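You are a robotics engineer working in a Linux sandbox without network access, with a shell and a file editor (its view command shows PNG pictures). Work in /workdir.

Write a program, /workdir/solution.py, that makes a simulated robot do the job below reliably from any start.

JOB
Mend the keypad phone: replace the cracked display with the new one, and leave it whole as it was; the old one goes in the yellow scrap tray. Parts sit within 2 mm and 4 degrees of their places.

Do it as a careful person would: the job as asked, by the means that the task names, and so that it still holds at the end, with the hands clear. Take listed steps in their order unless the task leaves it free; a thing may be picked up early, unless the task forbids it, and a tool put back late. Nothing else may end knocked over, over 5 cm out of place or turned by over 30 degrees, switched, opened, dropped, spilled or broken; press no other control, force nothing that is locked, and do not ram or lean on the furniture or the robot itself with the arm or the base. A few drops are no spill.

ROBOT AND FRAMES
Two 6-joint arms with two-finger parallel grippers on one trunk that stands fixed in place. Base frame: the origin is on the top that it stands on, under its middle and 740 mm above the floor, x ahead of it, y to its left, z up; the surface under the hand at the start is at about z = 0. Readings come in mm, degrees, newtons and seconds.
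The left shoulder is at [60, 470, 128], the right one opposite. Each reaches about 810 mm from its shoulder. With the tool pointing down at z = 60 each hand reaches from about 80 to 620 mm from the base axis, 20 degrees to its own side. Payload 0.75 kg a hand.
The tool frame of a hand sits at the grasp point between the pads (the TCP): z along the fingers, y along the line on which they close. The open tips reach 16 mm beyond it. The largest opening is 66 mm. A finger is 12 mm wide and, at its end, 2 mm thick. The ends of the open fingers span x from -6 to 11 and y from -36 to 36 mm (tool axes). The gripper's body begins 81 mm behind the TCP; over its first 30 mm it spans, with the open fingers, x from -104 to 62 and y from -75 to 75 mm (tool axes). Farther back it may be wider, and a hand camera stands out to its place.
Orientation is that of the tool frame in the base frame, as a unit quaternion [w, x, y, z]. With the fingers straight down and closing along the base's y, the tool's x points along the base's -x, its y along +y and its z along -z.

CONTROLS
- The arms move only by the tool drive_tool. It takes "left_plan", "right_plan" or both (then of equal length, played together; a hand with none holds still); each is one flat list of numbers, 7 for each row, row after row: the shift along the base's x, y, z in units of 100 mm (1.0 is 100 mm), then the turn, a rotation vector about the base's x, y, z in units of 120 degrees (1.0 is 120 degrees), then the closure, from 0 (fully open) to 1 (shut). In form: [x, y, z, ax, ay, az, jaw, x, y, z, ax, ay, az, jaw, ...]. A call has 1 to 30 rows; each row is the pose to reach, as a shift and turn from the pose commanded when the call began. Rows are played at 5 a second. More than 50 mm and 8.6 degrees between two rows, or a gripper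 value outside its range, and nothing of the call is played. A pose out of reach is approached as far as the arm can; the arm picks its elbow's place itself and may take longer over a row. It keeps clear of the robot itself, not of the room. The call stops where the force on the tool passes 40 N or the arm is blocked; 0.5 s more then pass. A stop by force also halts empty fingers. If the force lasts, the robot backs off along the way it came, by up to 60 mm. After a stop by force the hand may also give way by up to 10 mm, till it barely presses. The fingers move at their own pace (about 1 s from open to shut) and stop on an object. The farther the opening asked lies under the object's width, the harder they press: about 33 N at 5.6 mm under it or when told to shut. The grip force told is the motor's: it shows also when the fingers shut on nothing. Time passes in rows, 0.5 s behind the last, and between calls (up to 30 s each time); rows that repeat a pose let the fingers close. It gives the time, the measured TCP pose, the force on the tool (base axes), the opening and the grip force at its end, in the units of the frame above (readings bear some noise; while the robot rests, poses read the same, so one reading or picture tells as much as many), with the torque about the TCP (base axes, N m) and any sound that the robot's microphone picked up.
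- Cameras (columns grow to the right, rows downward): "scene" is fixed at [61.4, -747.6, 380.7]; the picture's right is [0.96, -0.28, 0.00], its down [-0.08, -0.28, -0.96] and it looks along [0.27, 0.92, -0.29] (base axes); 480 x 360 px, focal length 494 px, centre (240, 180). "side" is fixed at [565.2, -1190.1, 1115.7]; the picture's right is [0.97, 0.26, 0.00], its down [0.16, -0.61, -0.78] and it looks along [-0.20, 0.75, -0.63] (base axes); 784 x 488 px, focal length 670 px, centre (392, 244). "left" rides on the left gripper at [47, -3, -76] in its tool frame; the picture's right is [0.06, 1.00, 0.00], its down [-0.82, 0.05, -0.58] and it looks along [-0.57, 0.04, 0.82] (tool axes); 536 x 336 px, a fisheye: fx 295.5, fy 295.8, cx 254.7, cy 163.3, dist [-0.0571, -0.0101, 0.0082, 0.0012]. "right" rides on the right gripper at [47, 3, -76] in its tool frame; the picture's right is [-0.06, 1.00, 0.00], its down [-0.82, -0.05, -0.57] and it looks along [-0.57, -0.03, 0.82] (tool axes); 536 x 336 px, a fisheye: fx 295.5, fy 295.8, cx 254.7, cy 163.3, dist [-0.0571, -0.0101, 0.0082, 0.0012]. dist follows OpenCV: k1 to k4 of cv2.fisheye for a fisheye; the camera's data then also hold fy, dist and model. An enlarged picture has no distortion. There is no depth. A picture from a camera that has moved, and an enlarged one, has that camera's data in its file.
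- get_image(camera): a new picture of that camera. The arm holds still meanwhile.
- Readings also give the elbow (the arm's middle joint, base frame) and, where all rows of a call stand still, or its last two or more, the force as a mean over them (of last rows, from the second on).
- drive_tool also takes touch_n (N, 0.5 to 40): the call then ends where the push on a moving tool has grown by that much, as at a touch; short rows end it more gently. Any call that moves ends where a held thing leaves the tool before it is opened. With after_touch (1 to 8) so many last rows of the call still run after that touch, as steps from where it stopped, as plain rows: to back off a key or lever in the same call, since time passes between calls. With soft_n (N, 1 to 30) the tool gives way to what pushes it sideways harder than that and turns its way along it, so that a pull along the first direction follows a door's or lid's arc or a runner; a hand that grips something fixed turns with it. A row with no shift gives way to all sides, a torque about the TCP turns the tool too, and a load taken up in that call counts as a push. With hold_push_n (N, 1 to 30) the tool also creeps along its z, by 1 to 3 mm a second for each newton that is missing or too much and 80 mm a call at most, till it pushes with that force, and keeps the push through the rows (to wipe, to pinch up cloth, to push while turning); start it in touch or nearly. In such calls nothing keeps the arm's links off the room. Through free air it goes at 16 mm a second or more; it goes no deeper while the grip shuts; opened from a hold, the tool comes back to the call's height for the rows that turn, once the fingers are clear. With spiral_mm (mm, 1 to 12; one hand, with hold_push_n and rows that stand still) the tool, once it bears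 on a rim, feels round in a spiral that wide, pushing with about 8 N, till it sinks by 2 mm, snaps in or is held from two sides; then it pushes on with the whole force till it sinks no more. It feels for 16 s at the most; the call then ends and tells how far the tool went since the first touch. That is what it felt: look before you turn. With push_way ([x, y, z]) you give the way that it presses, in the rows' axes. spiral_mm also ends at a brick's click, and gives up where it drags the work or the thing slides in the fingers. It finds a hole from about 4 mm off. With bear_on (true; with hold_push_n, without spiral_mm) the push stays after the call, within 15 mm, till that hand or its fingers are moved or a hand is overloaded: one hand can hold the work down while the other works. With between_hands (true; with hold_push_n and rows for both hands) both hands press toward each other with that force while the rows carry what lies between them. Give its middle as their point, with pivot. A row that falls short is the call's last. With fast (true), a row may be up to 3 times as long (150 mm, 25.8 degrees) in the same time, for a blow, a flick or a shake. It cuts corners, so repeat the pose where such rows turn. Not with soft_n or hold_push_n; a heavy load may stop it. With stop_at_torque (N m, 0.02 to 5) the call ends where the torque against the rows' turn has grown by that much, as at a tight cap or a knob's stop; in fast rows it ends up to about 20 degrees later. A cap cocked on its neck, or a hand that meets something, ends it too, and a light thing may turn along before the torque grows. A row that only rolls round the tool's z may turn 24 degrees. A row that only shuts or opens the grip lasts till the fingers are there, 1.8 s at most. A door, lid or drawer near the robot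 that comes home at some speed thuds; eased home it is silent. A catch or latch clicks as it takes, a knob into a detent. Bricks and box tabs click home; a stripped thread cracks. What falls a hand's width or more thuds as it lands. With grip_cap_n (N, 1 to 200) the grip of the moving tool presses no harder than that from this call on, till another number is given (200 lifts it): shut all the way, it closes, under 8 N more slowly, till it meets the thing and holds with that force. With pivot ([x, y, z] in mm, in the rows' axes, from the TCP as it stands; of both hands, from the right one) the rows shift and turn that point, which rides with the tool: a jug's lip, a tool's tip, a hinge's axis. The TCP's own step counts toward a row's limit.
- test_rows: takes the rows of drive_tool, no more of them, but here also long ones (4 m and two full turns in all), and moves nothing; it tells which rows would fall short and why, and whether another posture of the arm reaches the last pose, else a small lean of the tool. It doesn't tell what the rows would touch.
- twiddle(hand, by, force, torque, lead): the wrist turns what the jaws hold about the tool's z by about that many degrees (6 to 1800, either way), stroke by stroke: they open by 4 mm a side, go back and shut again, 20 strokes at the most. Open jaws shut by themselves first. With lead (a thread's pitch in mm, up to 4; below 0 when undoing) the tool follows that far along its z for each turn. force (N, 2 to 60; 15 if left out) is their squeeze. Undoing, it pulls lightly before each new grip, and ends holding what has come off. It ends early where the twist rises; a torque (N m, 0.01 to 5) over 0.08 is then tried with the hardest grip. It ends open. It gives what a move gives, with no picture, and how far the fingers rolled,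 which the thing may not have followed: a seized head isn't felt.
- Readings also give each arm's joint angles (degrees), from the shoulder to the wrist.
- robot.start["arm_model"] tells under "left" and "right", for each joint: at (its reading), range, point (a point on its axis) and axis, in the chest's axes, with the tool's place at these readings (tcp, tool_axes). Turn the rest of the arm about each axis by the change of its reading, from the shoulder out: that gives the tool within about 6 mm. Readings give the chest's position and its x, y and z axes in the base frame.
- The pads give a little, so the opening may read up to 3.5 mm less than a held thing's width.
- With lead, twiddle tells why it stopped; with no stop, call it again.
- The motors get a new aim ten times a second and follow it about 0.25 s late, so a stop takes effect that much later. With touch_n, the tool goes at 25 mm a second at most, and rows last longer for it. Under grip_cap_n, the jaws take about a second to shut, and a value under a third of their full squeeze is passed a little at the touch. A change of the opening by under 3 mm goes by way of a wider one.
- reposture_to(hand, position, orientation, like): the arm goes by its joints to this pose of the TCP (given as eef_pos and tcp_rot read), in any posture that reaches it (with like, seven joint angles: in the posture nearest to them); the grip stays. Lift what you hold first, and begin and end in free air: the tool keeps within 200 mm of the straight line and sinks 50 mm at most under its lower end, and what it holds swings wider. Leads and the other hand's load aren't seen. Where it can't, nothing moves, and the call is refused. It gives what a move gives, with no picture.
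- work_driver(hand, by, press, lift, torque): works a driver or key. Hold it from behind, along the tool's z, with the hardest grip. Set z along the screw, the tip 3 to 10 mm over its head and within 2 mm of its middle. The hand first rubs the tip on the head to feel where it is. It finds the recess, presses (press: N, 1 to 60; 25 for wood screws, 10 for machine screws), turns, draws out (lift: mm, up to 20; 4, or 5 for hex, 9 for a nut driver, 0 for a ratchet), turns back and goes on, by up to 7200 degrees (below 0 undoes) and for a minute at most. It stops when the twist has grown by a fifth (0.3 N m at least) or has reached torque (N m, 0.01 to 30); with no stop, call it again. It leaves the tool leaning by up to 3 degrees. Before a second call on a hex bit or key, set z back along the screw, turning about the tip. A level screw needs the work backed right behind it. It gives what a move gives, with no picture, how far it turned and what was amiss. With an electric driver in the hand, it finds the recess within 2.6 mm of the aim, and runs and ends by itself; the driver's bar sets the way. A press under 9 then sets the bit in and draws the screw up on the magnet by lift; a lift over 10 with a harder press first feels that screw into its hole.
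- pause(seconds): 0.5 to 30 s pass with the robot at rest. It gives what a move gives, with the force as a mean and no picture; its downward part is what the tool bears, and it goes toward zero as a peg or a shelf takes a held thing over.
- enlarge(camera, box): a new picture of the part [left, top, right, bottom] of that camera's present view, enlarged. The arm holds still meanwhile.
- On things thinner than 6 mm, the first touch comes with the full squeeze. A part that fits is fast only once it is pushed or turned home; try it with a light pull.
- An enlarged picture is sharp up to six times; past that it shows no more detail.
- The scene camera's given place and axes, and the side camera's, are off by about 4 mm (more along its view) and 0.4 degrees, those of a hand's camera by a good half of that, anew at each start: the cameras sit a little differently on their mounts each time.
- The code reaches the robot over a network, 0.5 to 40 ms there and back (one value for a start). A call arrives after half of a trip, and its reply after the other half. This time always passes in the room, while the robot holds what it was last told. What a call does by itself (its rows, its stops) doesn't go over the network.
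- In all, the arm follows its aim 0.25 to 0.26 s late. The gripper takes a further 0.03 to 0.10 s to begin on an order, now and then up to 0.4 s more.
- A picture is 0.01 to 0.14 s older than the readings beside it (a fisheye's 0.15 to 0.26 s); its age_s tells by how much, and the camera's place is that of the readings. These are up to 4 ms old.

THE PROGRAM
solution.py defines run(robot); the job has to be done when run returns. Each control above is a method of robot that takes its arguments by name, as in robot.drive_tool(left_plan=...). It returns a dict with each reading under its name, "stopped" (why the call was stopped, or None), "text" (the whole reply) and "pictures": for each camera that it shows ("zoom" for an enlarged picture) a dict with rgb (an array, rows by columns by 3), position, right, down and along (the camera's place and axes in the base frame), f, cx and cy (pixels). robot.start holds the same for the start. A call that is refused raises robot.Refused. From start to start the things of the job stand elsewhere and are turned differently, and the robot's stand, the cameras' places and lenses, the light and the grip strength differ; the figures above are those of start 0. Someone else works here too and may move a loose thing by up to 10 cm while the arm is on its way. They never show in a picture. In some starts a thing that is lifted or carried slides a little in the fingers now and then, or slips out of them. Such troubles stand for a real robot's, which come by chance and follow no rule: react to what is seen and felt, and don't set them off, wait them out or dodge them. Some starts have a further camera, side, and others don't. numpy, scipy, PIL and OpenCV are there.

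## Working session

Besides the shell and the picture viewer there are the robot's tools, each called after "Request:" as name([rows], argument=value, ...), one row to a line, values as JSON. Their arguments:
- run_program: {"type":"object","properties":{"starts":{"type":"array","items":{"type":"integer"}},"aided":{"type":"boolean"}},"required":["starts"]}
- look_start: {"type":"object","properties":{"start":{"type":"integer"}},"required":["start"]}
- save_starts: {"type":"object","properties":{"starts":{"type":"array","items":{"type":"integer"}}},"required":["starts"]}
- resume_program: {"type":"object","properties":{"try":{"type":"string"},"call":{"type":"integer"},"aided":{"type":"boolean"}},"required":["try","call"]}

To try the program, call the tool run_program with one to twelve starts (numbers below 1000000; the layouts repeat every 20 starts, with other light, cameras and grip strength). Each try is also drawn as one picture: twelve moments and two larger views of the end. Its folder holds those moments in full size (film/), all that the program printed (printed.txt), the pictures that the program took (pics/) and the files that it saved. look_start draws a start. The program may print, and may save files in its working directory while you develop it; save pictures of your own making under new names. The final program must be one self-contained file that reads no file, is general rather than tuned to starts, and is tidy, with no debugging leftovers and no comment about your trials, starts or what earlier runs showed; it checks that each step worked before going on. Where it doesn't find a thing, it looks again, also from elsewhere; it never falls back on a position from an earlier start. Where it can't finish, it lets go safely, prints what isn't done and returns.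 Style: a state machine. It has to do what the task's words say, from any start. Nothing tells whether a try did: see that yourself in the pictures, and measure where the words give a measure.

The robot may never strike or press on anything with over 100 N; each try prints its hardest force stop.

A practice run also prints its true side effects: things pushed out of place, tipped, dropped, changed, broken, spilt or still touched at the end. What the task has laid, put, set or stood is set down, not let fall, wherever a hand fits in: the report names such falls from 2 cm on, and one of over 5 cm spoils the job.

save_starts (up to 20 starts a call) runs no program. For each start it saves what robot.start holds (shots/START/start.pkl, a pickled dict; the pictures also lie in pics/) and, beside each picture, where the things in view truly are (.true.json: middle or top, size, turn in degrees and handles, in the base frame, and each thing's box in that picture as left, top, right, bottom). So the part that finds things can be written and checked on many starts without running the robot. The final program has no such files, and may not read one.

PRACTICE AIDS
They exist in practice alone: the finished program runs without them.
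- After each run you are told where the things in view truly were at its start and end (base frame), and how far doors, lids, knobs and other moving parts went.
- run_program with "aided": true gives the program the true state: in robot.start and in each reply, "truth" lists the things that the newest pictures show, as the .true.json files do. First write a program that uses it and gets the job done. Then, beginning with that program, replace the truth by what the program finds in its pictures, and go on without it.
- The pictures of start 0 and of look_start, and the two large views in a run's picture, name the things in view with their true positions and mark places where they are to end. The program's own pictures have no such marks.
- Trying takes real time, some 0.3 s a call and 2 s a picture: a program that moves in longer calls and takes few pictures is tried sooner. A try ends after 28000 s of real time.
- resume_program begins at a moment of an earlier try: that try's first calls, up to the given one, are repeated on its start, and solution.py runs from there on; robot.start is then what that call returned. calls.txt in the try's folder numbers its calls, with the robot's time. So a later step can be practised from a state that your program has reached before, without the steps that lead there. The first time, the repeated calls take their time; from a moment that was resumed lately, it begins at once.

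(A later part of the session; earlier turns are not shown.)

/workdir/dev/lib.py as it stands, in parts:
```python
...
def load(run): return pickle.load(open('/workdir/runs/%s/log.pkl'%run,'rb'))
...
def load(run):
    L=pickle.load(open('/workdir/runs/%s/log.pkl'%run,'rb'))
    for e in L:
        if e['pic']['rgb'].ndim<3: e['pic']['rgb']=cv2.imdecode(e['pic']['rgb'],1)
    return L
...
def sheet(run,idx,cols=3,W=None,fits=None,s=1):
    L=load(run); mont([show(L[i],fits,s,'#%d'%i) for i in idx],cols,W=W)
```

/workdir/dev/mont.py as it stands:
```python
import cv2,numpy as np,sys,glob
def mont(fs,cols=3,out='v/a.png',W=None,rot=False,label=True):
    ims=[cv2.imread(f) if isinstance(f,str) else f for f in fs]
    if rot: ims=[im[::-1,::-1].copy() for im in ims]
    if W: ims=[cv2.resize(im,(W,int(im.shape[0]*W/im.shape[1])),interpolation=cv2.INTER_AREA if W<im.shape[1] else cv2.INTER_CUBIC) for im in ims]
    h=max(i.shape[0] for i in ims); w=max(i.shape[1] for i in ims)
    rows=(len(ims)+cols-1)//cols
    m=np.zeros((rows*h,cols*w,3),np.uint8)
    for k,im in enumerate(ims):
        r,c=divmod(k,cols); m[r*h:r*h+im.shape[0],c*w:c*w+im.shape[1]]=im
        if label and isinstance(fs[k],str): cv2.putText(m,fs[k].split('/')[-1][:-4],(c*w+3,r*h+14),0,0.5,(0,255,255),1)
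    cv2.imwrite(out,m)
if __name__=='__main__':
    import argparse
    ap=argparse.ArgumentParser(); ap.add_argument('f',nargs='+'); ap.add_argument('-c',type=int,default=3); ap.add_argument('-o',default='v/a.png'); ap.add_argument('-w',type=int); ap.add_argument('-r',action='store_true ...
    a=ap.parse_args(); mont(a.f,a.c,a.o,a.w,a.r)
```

```bash
cd /workdir && cat dev/dbg.py dev/summ.py dev/lib.py
```

```text
# ======== development hooks ========
import pickle, time, traceback
np.set_printoptions(precision=2, suppress=True, linewidth=200)
LOG=[]; DEV=dict(reply=None,truth=None,job=None,t=0)
def pack(p):
    return dict(rgb=p.rgb.astype(np.uint8),f=p.focal[0],cx=p.centre[0]+.5,cy=p.centre[1]+.5,position=p.camera[:3,3],right=p.camera[:3,0],down=p.camera[:3,1],along=p.camera[:3,2])
def rel(m):
    J=DEV['job'].places.get(JIG,np.eye(4)); return offset(J,m)
_take=Arm.take
def take(self,reply):
    _take(self,reply); DEV['t']=reply['time_s']
    x=[l for l in reply.get('text','').split('\n') if l and not l.startswith(('left_','right_','time_s','chest','left joints','right joints'))]
    if x and reply is not self.robot.start: print('      >>',reply['time_s'],x)
Arm.take=take
_go=Arm.go
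def go(self,*t,**o):
    r=_go(self,*t,**o)
    if self.side=='left' and VERBOSE:
        J=DEV['job'].places.get(JIG,np.eye(4))
        print('    go %.1f'%DEV['t'],apply(inverse(J),tip_of(t[-1])),'miss',gap(t[-1],self.tool),'F',self.force,'w',self.opening)
    return r
Arm.go=go
_photo=Arm.photo
def photo(self,view=NEAR_VIEW,fingers=True):
    p=_photo(self,view,fingers); job=DEV['job']; DEV.setdefault('given',[]).append((inverse(self.read)@p.camera)[:3,3])
    LOG.append(dict(pic=pack(p),mount=self.mount,w=self.opening,read=self.read,error=self.error.copy(),t=DEV['t'],state=DEV.get('state'),fits=[],truth=DEV['truth'],
        places={k.name:v.copy() for k,v in job.places.items()},held=job.bench.held and job.bench.held.name,in_hand=job.bench.in_hand))
    return p
Arm.photo=photo
_measure=Bench.measure
def measure(self,picture,shape,place,sigma,*a,**k):
    t=time.process_time(); r,p=_measure(self,picture,shape,place,sigma,*a,**k)
    LOG[-1]['fits'].append(dict(name=shape.name,seen=r.seen,prior=inverse(self.arm.camera)@place,edges=vars(self.visible(shape,place)),found=r.found,share=r.share))
    if VERBOSE: print('      #%d %s%s n%d s%.2f'%(len(LOG)-1,shape.name[:9],'*' if k else '',r.found,r.share),'at',rel(p))
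    return r,p
Bench.measure=measure
def show_truth():
    T=DEV['truth']
    if T:
        c=DEV['centre']; print('      T:','; '.join('%s %s y%g t%s'%(t['name'],[int(v) for v in np.array(t['centre'])-c],t['yaw']+90,t.get('tilt')) for t in T if t['name'] in ('cracked display','new display','battery cover','block battery','circuit board','battery frame','scrap tray')))
def wrap_state(name):
    f=getattr(Job,name)
    def g(self,*a):
        DEV['state']=name
        print('%s %s t=%.0f'%(name.upper(),self.steps[0][0].name if self.steps else '',DEV['t']),'err',self.arm.error)
        try: return f(self,*a)
        finally:
            if name in ('check','pick','find_part'): show_truth()
    setattr(Job,name,g)
for _n in STATES: wrap_state(_n)
class Spy:
    def __init__(self,robot): self._r=robot
    def __getattr__(self,k): return getattr(self._r,k)
    def enlarge(self,**k):
        r=self._r.enlarge(**k); DEV['truth']=r.get('truth'); return r
def run(robot):
    c=[t['centre'] for t in robot.start.get('truth',[]) if t['name']=='front shell']
    DEV['centre']=np.array([c[0][0],c[0][1],0]) if c else np.zeros(3)
    job=DEV['job']=Job(Spy(robot))
    try: job.run()
    except Exception: print(traceback.format_exc())
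    finally:
        for e in LOG: e['pic']['rgb']=cv2.imencode('.png',e['pic']['rgb'])[1]
        pickle.dump(LOG,open('log.pkl','wb'))
    print('given mount sd',np.std(DEV['given'],0))
    print('END t=%.0f steps left %d, pictures %d'%(DEV['t'],len(job.steps),len(LOG)))
import sys,glob,re
for d in sorted(glob.glob('/workdir/runs/%s_start*'%sys.argv[1]),key=lambda s:int(s.split('start')[1])):
    T=open(d+'/printed.txt').read().split('\n'); out=[]; st=None; n=0
    for l in T:
        m=re.match(r'([A-Z_]+) (.*) t=(\d+)',l)
        if m and m[1]!='END':
            if st in('FIT_IN',): out[-1]+='(%d)'%n
            st=m[1]; n=0
            if st in ('PICK','LAY','FIT_IN','PRESS','RECOVER','GIVE_UP'): out.append({'PICK':'| %s@%s'%(m[2][:9].replace(' ','_'),m[3])}.get(st,st.lower()))
        elif l.startswith('    go'): n+=1
        elif l.startswith(('Setback','Not done','Traceback','END','The hand')) or 'Error' in l: out.append('\n     **'+l+'**')
        elif '>>' in l: out.append('<'+re.sub(r"heard: |[\[\]']|stopped in row \d+ \(left hand\): |; the commanded.*","",l.split(None,2)[2])+'>')
    print(d.split('/')[-1],' '.join(out))
import sys,os,pickle
for _f in ('a_geom','b_vision','bb_shapes','c_arm'): exec(open('/workdir/src/%s.py'%_f).read())
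np.set_printoptions(precision=2, suppress=True, linewidth=200)
sys.path.insert(0,'/workdir/dev')
from mont import mont
def load(run): return pickle.load(open('/workdir/runs/%s/log.pkl'%run,'rb'))
def bgr(e): return np.ascontiguousarray(e['pic']['rgb'][:,:,::-1])
def overlay(picture,items,name=None,s=1):
    im=np.ascontiguousarray(np.clip(picture.rgb[:,:,::-1],0,255).astype(np.uint8))
    im=cv2.resize(im,None,fx=s,fy=s,interpolation=cv2.INTER_CUBIC)
    for edges,seen in items:
        if not len(edges.points): continue
        pts,pix,nor=trace(picture,edges,seen); vis=picture.shows(pix); d,g=find_steps(picture,pix,nor,edges.step,2)
        for (x,y),v,dd,gg in zip(pix,vis,d,g):
            if v: cv2.circle(im,(int(((x+.5)*s-.5)*16),int(((y+.5)*s-.5)*16)),20,(0,255,0) if abs(dd)<.8 and gg>1.5 else (255,0,255),-1,cv2.LINE_AA,4)
    if name: cv2.imwrite(name,im)
    return im
def plot(series,w=520,h=400,title=''):
    im=np.full((h,w,3),255,np.uint8)
    X=np.concatenate([np.asarray(s[0],float) for s in series]); Y=np.concatenate([np.asarray(s[1],float) for s in series])
    x0,x1,y0,y1=X.min(),X.max(),Y.min(),Y.max(); 
    if x1==x0:x1+=1
    if y1==y0:y1+=1
    f=lambda x,y:(int(45+(x-x0)/(x1-x0)*(w-55)),int(h-22-(y-y0)/(y1-y0)*(h-42)))
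    def ticks(a,b):
        s=10**np.floor(np.log10((b-a)/2)); s*=[1,2,5][min(2,int((b-a)/s/8))] if (b-a)/s>8 else 1 if (b-a)/s>4 else .5
        return np.arange(np.ceil(a/s),np.floor(b/s)+1)*s
    for t in ticks(x0,x1): cv2.line(im,f(t,y0),f(t,y1),(225,)*3); cv2.putText(im,'%g'%round(t,4),(f(t,y0)[0]-10,h-6),0,.38,(0,0,0))
    for t in ticks(y0,y1): cv2.line(im,f(x0,t),f(x1,t),(225,)*3); cv2.putText(im,'%g'%round(t,4),(2,f(x0,t)[1]+4),0,.38,(0,0,0))
    cols=[(200,0,0),(0,0,220),(0,150,0),(160,0,160),(0,140,200),(120,120,0),(0,0,0)]
    for k,s in enumerate(series):
        p=[f(x,y) for x,y in zip(s[0],s[1])]
        if len(s)<3:
            for a,b in zip(p,p[1:]): cv2.line(im,a,b,cols[k%7],1,cv2.LINE_AA)
        for a in p: cv2.circle(im,a,2,cols[k%7],-1)
    cv2.putText(im,title,(50,14),0,.5,(0,0,0)); return im
def rectify(pic,seen,z,xs,ys,s=8,step=5,gain=1.,g=1.):
    X,Y=np.meshgrid(np.arange(xs[0],xs[1],1/s),np.arange(ys[1],ys[0],-1/s))
    pix=pic.project(apply(seen,np.stack([X,Y,0*X+z],-1)))
    im=np.clip(pic.sample(pix)[:,:,::-1]*gain/255,0,1)**g
    im=np.ascontiguousarray((im*255).astype(np.uint8)); o=im.copy()
    for x in range(int(np.ceil(xs[0]/step))*step,xs[1],step):
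        u=int((x-xs[0])*s); cv2.line(o,(u,0),(u,im.shape[0]),(0,255,255),1); 
    for y in range(int(np.ceil(ys[0]/step))*step,ys[1],step):
        v=int((ys[1]-y)*s); cv2.line(o,(0,v),(im.shape[1],v),(0,255,255),1)
    im=cv2.addWeighted(im,.78,o,.22,0)
    for x in range(int(np.ceil(xs[0]/step/2))*step*2,xs[1],step*2): cv2.putText(im,str(x),(int((x-xs[0])*s)-8,12),0,.4,(0,255,255))
    for y in range(int(np.ceil(ys[0]/step/2))*step*2,ys[1],step*2): cv2.putText(im,str(y),(2,int((ys[1]-y)*s)+4),0,.4,(0,255,255))
    return im
def load(run):
    L=pickle.load(open('/workdir/runs/%s/log.pkl'%run,'rb'))
    for e in L:
        if e['pic']['rgb'].ndim<3: e['pic']['rgb']=cv2.imdecode(e['pic']['rgb'],1)
    return L
def pic_of(e):
    p=Picture(e['pic']); p.cover([apply(inverse(e['mount']),b) for b in finger_bodies(e['w'])],3); return p
def show(e,fits=None,s=1,label=''):
    F=e['fits'] if fits is None else [e['fits'][k] for k in fits]
    im=overlay(pic_of(e),[(Edges(**f['edges']),f['seen']) for f in F],s=s)
    cv2.putText(im,label,(4,16),0,.55,(0,255,255),1); return im
def sheet(run,idx,cols=3,W=None,fits=None,s=1):
    L=load(run); mont([show(L[i],fits,s,'#%d'%i) for i in idx],cols,W=W)
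```

```bash
cd /workdir && ls runs runs/020_start2 runs/020_start2/film start0/pics shots | head -100; python dev/summ.py 020; cat dev/mont.py; nproc
```

```text
runs:
002_start9
003_start0
004_start0
005_start0
006_start0
007_start0
007_start1
007_start11
007_start15
007_start16
007_start2
007_start3
007_start4
007_start7
007_start8
008_start0
009_start0
010_start0
011_start0
012_start0
013_start0
014_start0
015_start0
016_start0
017_start0
018_start0
019_start0
020_start0
020_start1
020_start2
020_start3
020_start4
020_start5
020_start6
020_start7

runs/020_start2:
calls.txt
film
film.png
log.pkl
pics
printed.txt
solution.py

runs/020_start2/film:
00_0s.png
01_26s.png
02_50s.png
03_82s.png
04_106s.png
05_135s.png
06_171s.png
07_216s.png
08_269s.png
09_352s.png
10_436s.png
11_512s.png

shots:
0
1
10
11
12
13
14
15
16
17
18
19
2
3
4
5
6
7
8
9

start0/pics:
000_left.json
000_left.png
000_right.json
000_right.png
000_scene.json
000_scene.png
000_side.json
000_side.png
020_start0 
     **Setback: a place is out of the arm's reach** recover 
     **Setback: a place is out of the arm's reach** recover 
     **Setback: a place is out of the arm's reach** recover 
     **Setback: a place is out of the arm's reach** recover 
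     **Setback: a place is out of the arm's reach** recover 
     **Setback: a place is out of the arm's reach** give_up 
     **Not done: the battery cover is still to be laid aside.** 
     **Not done: the board with frame and battery is still to be laid aside.** 
     **Not done: the cracked display is still to be put in the scrap tray.** 
     **Not done: the new display is still to be fitted.** 
     **Not done: the board with frame and battery is still to be fitted.** 
     **Not done: the battery cover is still to be fitted.** 
     **END t=35 steps left 6, pictures 2**
020_start1 
     **Setback: a place is out of the arm's reach** recover 
     **Setback: a place is out of the arm's reach** recover 
     **Setback: a place is out of the arm's reach** recover 
     **Setback: a place is out of the arm's reach** recover 
     **Setback: a place is out of the arm's reach** recover 
     **Setback: a place is out of the arm's reach** give_up 
     **Not done: the battery cover is still to be laid aside.** 
     **Not done: the board with frame and battery is still to be laid aside.** 
     **Not done: the cracked display is still to be put in the scrap tray.** 
     **Not done: the new display is still to be fitted.** 
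     **Not done: the board with frame and battery is still to be fitted.** 
     **Not done: the battery cover is still to be fitted.** 
     **END t=35 steps left 6, pictures 2**
020_start2 | battery_c@30 <pop> lay | board_wit@75 <pop> lay | cracked_d@135 lay | new_displ@181 fit_in 
     **Setback: the new display did not go into its seat**(42) recover <"the force on the tool changed by as much as was asked> | new_displ@288 fit_in 
     **Setback: the new display did not go into its seat**(40) recover <"the force on the tool changed by as much as was asked> | new_displ@388 fit_in(10) | board_wit@432 fit_in <snap>(5) | battery_c@471 fit_in <snap>(7) 
     **END t=512 steps left 0, pictures 142**
020_start3 | battery_c@30 <pop> lay | board_wit@76 <pop> lay <the held thing left the tool> 
     **Setback: the board with frame and battery left the fingers** recover 
     **Setback: the board with frame and battery could not be measured** recover 
     **Setback: the board with frame and battery could not be measured** recover 
     **Setback: the board with frame and battery could not be measured** recover 
     **Setback: the board with frame and battery could not be measured** recover 
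     **Setback: the board with frame and battery could not be measured** give_up 
     **Not done: the board with frame and battery is still to be laid aside.** 
     **Not done: the cracked display is still to be put in the scrap tray.** 
     **Not done: the new display is still to be fitted.** 
     **Not done: the board with frame and battery is still to be fitted.** 
     **Not done: the battery cover is still to be fitted.** 
     **END t=1574 steps left 5, pictures 269**
020_start4 | battery_c@31 <pop> lay | board_wit@71 
     **Setback: the fingers did not get down beside the board with frame and battery** recover | board_wit@167 <pop> lay | cracked_d@228 lay | new_displ@274 fit_in(4) | board_wit@306 fit_in <snap> <pop> <snap>(12) | battery_c@368 fit_in <snap>(8) 
     **END t=417 steps left 0, pictures 61**
020_start5 | battery_c@31 <pop> lay | board_wit@99 <pop> lay 
     **Setback: a place is out of the arm's reach** recover 
     **Setback: a place is out of the arm's reach** recover 
     **Setback: a place is out of the arm's reach** recover 
     **Setback: a place is out of the arm's reach** recover 
     **Setback: a place is out of the arm's reach** recover 
     **Setback: a place is out of the arm's reach** give_up 
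     **Not done: the cracked display is still to be put in the scrap tray.** 
     **Not done: the new display is still to be fitted.** 
     **Not done: the board with frame and battery is still to be fitted.** 
     **Not done: the battery cover is still to be fitted.** 
     **END t=172 steps left 4, pictures 17**
020_start6 | battery_c@33 <pop> lay | board_wit@82 <pop> lay | cracked_d@143 lay | new_displ@184 fit_in(9) | board_wit@226 fit_in <snap>(8) | battery_c@269 fit_in <snap>(14) 
     **END t=328 steps left 0, pictures 64**
020_start7 
     **Setback: a place is out of the arm's reach** recover 
     **Setback: a place is out of the arm's reach** recover 
     **Setback: a place is out of the arm's reach** recover 
     **Setback: a place is out of the arm's reach** recover 
     **Setback: a place is out of the arm's reach** recover 
     **Setback: a place is out of the arm's reach** give_up 
     **Not done: the battery cover is still to be laid aside.** 
     **Not done: the board with frame and battery is still to be laid aside.** 
     **Not done: the cracked display is still to be put in the scrap tray.** 
     **Not done: the new display is still to be fitted.** 
     **Not done: the board with frame and battery is still to be fitted.** 
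     **Not done: the battery cover is still to be fitted.** 
     **END t=36 steps left 6, pictures 2**
import cv2,numpy as np,sys,glob
def mont(fs,cols=3,out='v/a.png',W=None,rot=False,label=True):
    ims=[cv2.imread(f) if isinstance(f,str) else f for f in fs]
    if rot: ims=[im[::-1,::-1].copy() for im in ims]
    if W: ims=[cv2.resize(im,(W,int(im.shape[0]*W/im.shape[1])),interpolation=cv2.INTER_AREA if W<im.shape[1] else cv2.INTER_CUBIC) for im in ims]
    h=max(i.shape[0] for i in ims); w=max(i.shape[1] for i in ims)
    rows=(len(ims)+cols-1)//cols
    m=np.zeros((rows*h,cols*w,3),np.uint8)
    for k,im in enumerate(ims):
        r,c=divmod(k,cols); m[r*h:r*h+im.shape[0],c*w:c*w+im.shape[1]]=im
        if label and isinstance(fs[k],str): cv2.putText(m,fs[k].split('/')[-1][:-4],(c*w+3,r*h+14),0,0.5,(0,255,255),1)
    cv2.imwrite(out,m)
if __name__=='__main__':
    import argparse
    ap=argparse.ArgumentParser(); ap.add_argument('f',nargs='+'); ap.add_argument('-c',type=int,default=3); ap.add_argument('-o',default='v/a.png'); ap.add_argument('-w',type=int); ap.add_argument('-r',action='store_true')
    a=ap.parse_args(); mont(a.f,a.c,a.o,a.w,a.r)
2
```

View /workdir/start0/pics/000_left.png

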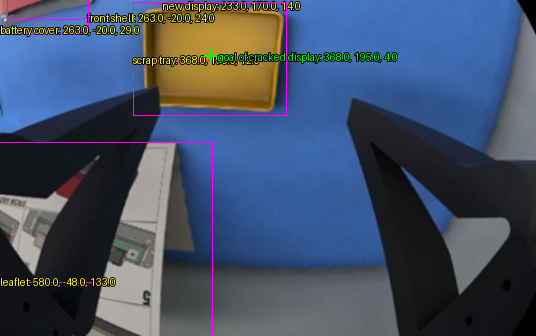

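View /workdir/runs/020_start2/film.png

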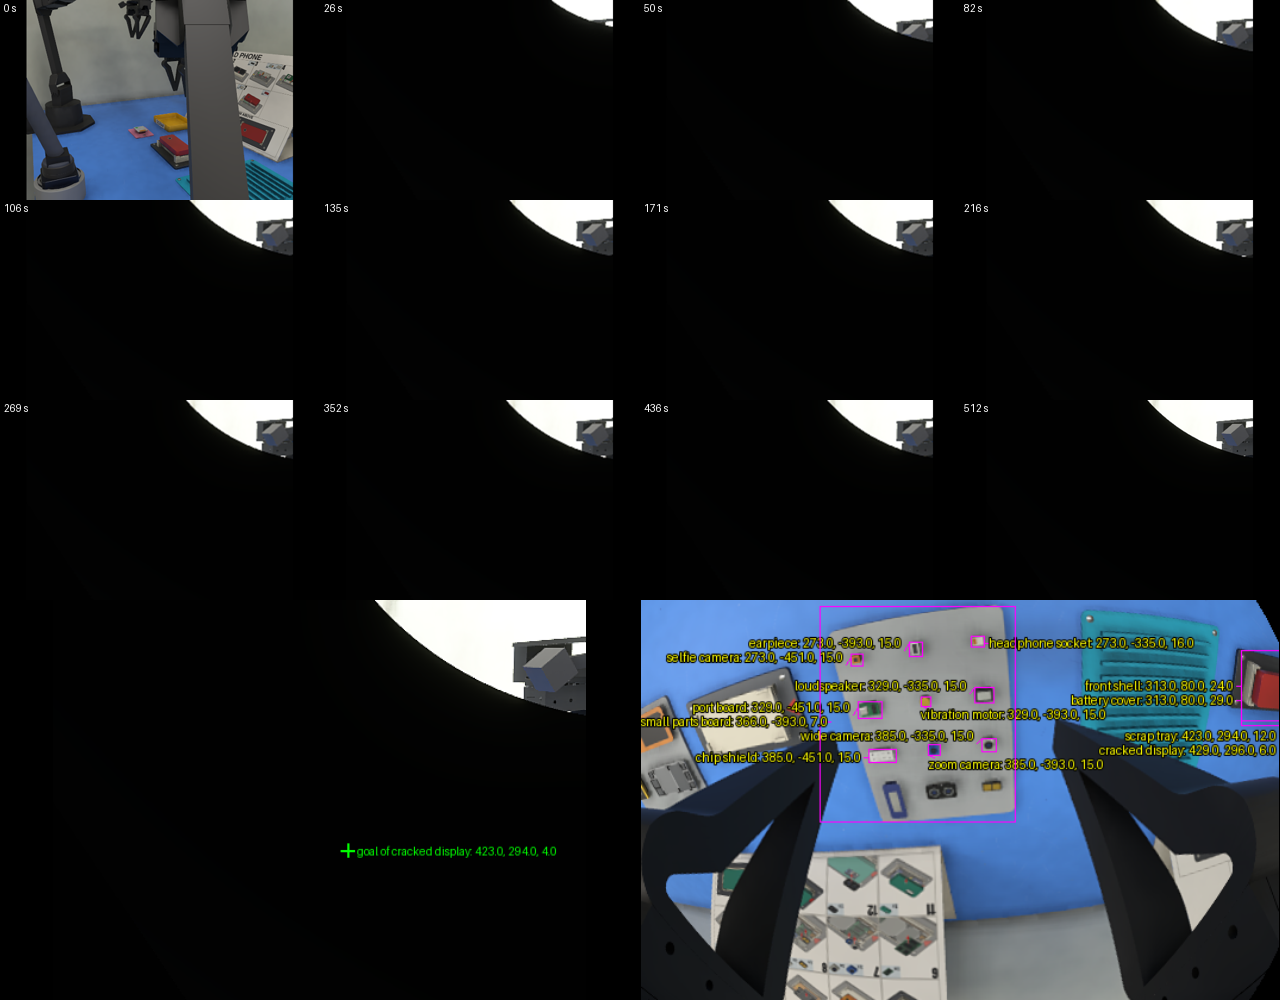

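```bash
cd /workdir && cat > /tmp/a.py <<'E'
exec(open('dev/lib.py').read())
L=load('020_start6')
for i,e in enumerate(L): print(i,e['state'],e['held'],[ (f['name'][:8],round(f['share'],2)) for f in e['fits']][:4],end=' | ')
sheet('020_start6',[1,3,4,5,6,7,9,11,13,15,17,19],4,W=400)
E
python /tmp/a.py | head -c 3000; python -c "
import json;d=json.load(open('/workdir/shots/0/pics/000_side.true.json')) if 0 else None
import glob;print(glob.glob('/workdir/shots/0/**',recursive=True))"
```

```text
0 find_jig None [] | 1 find_jig None [('jig', 0.43), ('jig', 0.51), ('jig', 0.48), ('jig', 0.39)] | 2 find_jig None [('jig', 0.85), ('jig', 0.55), ('jig', 0.73), ('jig', 0.54)] | 3 find_jig None [('jig', 0.96)] | 4 find_jig None [('jig', 0.96)] | 5 find_goal None [] | 6 find_part None [('jig', 0.95), ('battery ', 0.98)] | 7 pick None [('jig', 0.96), ('battery ', 1.0)] | 8 pick battery cover [('battery ', 1.0), ('jig', 1.0)] | 9 lay battery cover [('battery ', 1.0)] | 10 check None [('battery ', 0.97)] | 11 find_goal None [] | 12 find_part None [('jig', 0.98), ('board wi', 0.92)] | 13 pick None [('jig', 0.96), ('board wi', 0.88)] | 14 pick board with frame and battery [('board wi', 0.84), ('jig', 0.92)] | 15 lay board with frame and battery [('board wi', 0.82)] | 16 check None [('board wi', 0.95)] | 17 find_goal None [('scrap tr', 0.82), ('scrap tr', 0.82), ('scrap tr', 0.82), ('scrap tr', 0.64)] | 18 find_goal None [('scrap tr', 0.6), ('scrap tr', 0.73)] | 19 find_part None [('jig', 0.99), ('cracked ', 0.86)] | 20 pick None [('jig', 0.94), ('cracked ', 0.89)] | 21 pick cracked display [('cracked ', 1.0), ('jig', 0.89)] | 22 lay cracked display [('cracked ', 0.99)] | 23 check None [('cracked ', 0.99)] | 24 find_part None [('new disp', 1.0), ('new disp', 0.0), ('new disp', 0.0), ('new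 disp', 0.6)] | 25 find_part None [('new disp', 0.0), ('new disp', 0.94)] | 26 pick None [('new disp', 0.98)] | 27 pick new display [('new disp', 1.0)] | 28 fit_in new display [('new disp', 0.88), ('jig', 0.97)] | 29 fit_in new display [('new disp', 0.99), ('jig', 0.93)] | 30 fit_in new display [('new disp', 0.96), ('jig', 0.94)] | 31 fit_in new display [('new disp', 0.97), ('jig', 0.98)] | 32 fit_in new display [('new disp', 0.97), ('jig', 0.96)] | 33 fit_in new display [('new disp', 0.96), ('jig', 0.96)] | 34 fit_in new display [('new disp', 0.96), ('jig', 0.93)] | 35 check None [('jig', 0.99), ('new disp', 0.86)] | 36 find_part None [('board wi', 0.95)] | 37 pick None [('board wi', 0.83)] | 38 pick board with frame and battery [('board wi', 0.76)] | 39 fit_in board with frame and battery [('board wi', 0.75), ('jig', 0.88)] | 40 fit_in board with frame and battery [('board wi', 0.75), ('jig', 0.95)] | 41 fit_in board with frame and battery [('board wi', 0.76), ('jig', 0.95)] | 42 fit_in board with frame and battery [('board wi', 0.74), ('jig', 0.95)] | 43 fit_in board with frame and battery [('board wi', 0.75), ('jig', 0.95)] | 44 fit_in board with frame and battery [('board wi', 0.74), ('jig', 0.96)] | 45 fit_in board with frame and battery [('board wi', 0.8), ('jig', 0.98)] | 46 check None [('jig', 0.98), ('board wi', 0.87)] | 47 find_part None [('battery ', 0.97)] | 48 pick None [('battery ', 1.0)] | 49 pick battery cover [('battery ', 1.0)] | 50 fit_in battery cover [('battery ', 0.99), ('jig', 1.0)] | 51 fit_in battery cover [('battery ', 1.0), ('jig', 1.0)] | 52 fit_in battery cover [('battery ', 1.0), ('jig', 0.99)] | 53 fit_in battery cover [('battery ', 1.0)['/workdir/shots/0/', '/workdir/shots/0/start.pkl', '/workdir/shots/0/pics', '/workdir/shots/0/pics/000_scene.png',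 '/workdir/shots/0/pics/000_left.json', '/workdir/shots/0/pics/000_left.png', '/workdir/shots/0/pics/000_side.true.json', '/workdir/shots/0/pics/000_scene.json', '/workdir/shots/0/pics/000_scene.true.json', '/workdir/shots/0/pics/000_right.true.json', '/workdir/shots/0/pics/000_right.png', '/workdir/shots/0/pics/000_left.true.json', '/workdir/shots/0/pics/000_side.json', '/workdir/shots/0/pics/000_right.json', '/workdir/shots/0/pics/000_side.png']
```

```bash
cd /workdir && cat > /tmp/a.py <<'E'
import pickle,json,numpy as np
np.set_printoptions(precision=2,suppress=True,linewidth=200)
for s in range(20):
    d=pickle.load(open(f'shots/{s}/start.pkl','rb'))
    T=json.load(open(f'shots/{s}/pics/000_scene.true.json'))
    T=T if isinstance(T,list) else T.get('things',T)
    al={}
    import glob
    for f in glob.glob(f'shots/{s}/pics/*.true.json'):
        x=json.load(open(f)); x=x if isinstance(x,list) else x.get('things',x)
        for t in x: al[t['name']]=t
    print(s,np.round(d['pictures']['scene']['position']),np.array(d['pictures']['scene']['along']),'R',np.round(d['right_eef_pos']),'L',np.round(d['left_eef_pos']),'ph',al.get('battery cover',{}).get('centre'),'leaf',al.get('leaflet',{}).get('centre'),al.get('leaflet',{}).get('size'))
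E
python /tmp/a.py
```

```text
0 [  61. -748.  381.] [ 0.27  0.92 -0.29] R [ 336. -102.  214.] L [345. 235. 215.] ph [263.0, -20.0, 29.0] leaf [580.0, -48.0, 133.0] [420.0, 193.0, 265.0]
1 [ 201. -776.  414.] [ 0.23  0.92 -0.33] R [ 331. -117.  214.] L [298. 191. 282.] ph [263.0, -20.0, 29.0] leaf [572.0, -68.0, 133.0] [420.0, 193.0, 265.0]
2 [ -20. -543.  342.] [ 0.41  0.88 -0.25] R [286. -11. 212.] L [288. 304. 328.] ph [313.0, 80.0, 29.0] leaf [608.0, 137.0, 133.0] [420.0, 193.0, 265.0]
3 [  73. -935.  345.] [ 0.31  0.94 -0.15] R [ 395. -470.  202.] L [278. 349. 280.] ph [263.0, 80.0, 29.0] leaf None None
4 [-245. -519.  395.] [ 0.54  0.8  -0.28] R [287.   2. 213.] L [316. 274. 275.] ph [213.0, 30.0, 29.0] leaf [518.0, 71.0, 133.0] [420.0, 193.0, 265.0]
5 [-321. -455.  404.] [ 0.7   0.66 -0.28] R [338. -93. 214.] L [357. 218. 215.] ph [263.0, -20.0, 29.0] leaf [581.0, 19.0, 133.0] [420.0, 193.0, 265.0]
6 [ 522. -626.  417.] [-0.37  0.85 -0.38] R [280. -65. 268.] L [389. 237. 215.] ph [263.0, -20.0, 29.0] leaf [566.0, 39.0, 133.0] [420.0, 193.0, 265.0]
7 [-267. -861.  524.] [ 0.4   0.86 -0.32] R [350. -34. 212.] L [421. 422. 250.] ph [213.0, 30.0, 29.0] leaf [501.0, 59.0, 133.0] [420.0, 193.0, 265.0]
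8 [ 569. -964.  526.] [-0.24  0.91 -0.34] R [338. -93. 214.] L [294. 197. 309.] ph [313.0, -20.0, 29.0] leaf [638.0, 88.0, 133.0] [420.0, 193.0, 265.0]
9 [-351. -547.  340.] [ 0.72  0.67 -0.19] R [ 334. -110.  214.] L [372. 191. 214.] ph [263.0, -20.0, 29.0] leaf [580.0, -116.0, 133.0] [420.0, 193.0, 265.0]
10 [-113. -640.  472.] [ 0.45  0.82 -0.36] R [ 334. -109.  214.] L [349. 229. 215.] ph [263.0, -20.0, 29.0] leaf [550.0, -41.0, 133.0] [420.0, 193.0, 265.0]
11 [ -372. -1324.   731.] [ 0.4   0.85 -0.35] R [ 337. -100.  235.] L [344. 238. 215.] ph [263.0, -20.0, 29.0] leaf [553.0, -67.0, 133.0] [420.0, 193.0, 265.0]
12 [-131. -557.  496.] [ 0.45  0.79 -0.42] R [ 335. -107.  213.] L [312. 168. 288.] ph [263.0, -20.0, 29.0] leaf [561.0, 31.0, 133.0] [420.0, 193.0, 265.0]
13 [ 206. -790.  303.] [ 0.18  0.97 -0.16] R [338. -96. 214.] L [334. 251. 277.] ph [263.0, -20.0, 29.0] leaf [584.0, -55.0, 133.0] [420.0, 193.0, 265.0]
14 [ 188. -684.  328.] [ 0.18  0.96 -0.23] R [277. -78. 274.] L [352. 225. 215.] ph [263.0, -20.0, 29.0] leaf [581.0, 83.0, 133.0] [420.0, 193.0, 265.0]
15 [-182. -676.  439.] [ 0.53  0.79 -0.3 ] R [ 333. -113.  238.] L [296. 194. 269.] ph [263.0, -20.0, 29.0] leaf [566.0, -107.0, 133.0] [420.0, 193.0, 265.0]
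16 [-294. -456.  479.] [ 0.61  0.69 -0.4 ] R [346. -63. 213.] L [389. 319. 215.] ph [213.0, -20.0, 29.0] leaf [513.0, 64.0, 133.0] [420.0, 193.0, 265.0]
17 [ 180. -808.  301.] [ 0.13  0.97 -0.18] R [347. -56. 213.] L [304. 182. 255.] ph [263.0, -20.0, 29.0] leaf [576.0, -78.0, 133.0] [420.0, 193.0, 265.0]
18 [-222. -450.  324.] [ 0.69  0.7  -0.18] R [287. -10. 212.] L [368. 324. 285.] ph [313.0, 80.0, 29.0] leaf [608.0, 107.0, 133.0] [420.0, 193.0, 265.0]
19 [ 171. -786.  371.] [ 0.21  0.94 -0.25] R [281. -62. 248.] L [373. 188. 214.] ph [263.0, -20.0, 29.0] leaf [564.0, -70.0, 133.0] [420.0, 193.0, 265.0]
```

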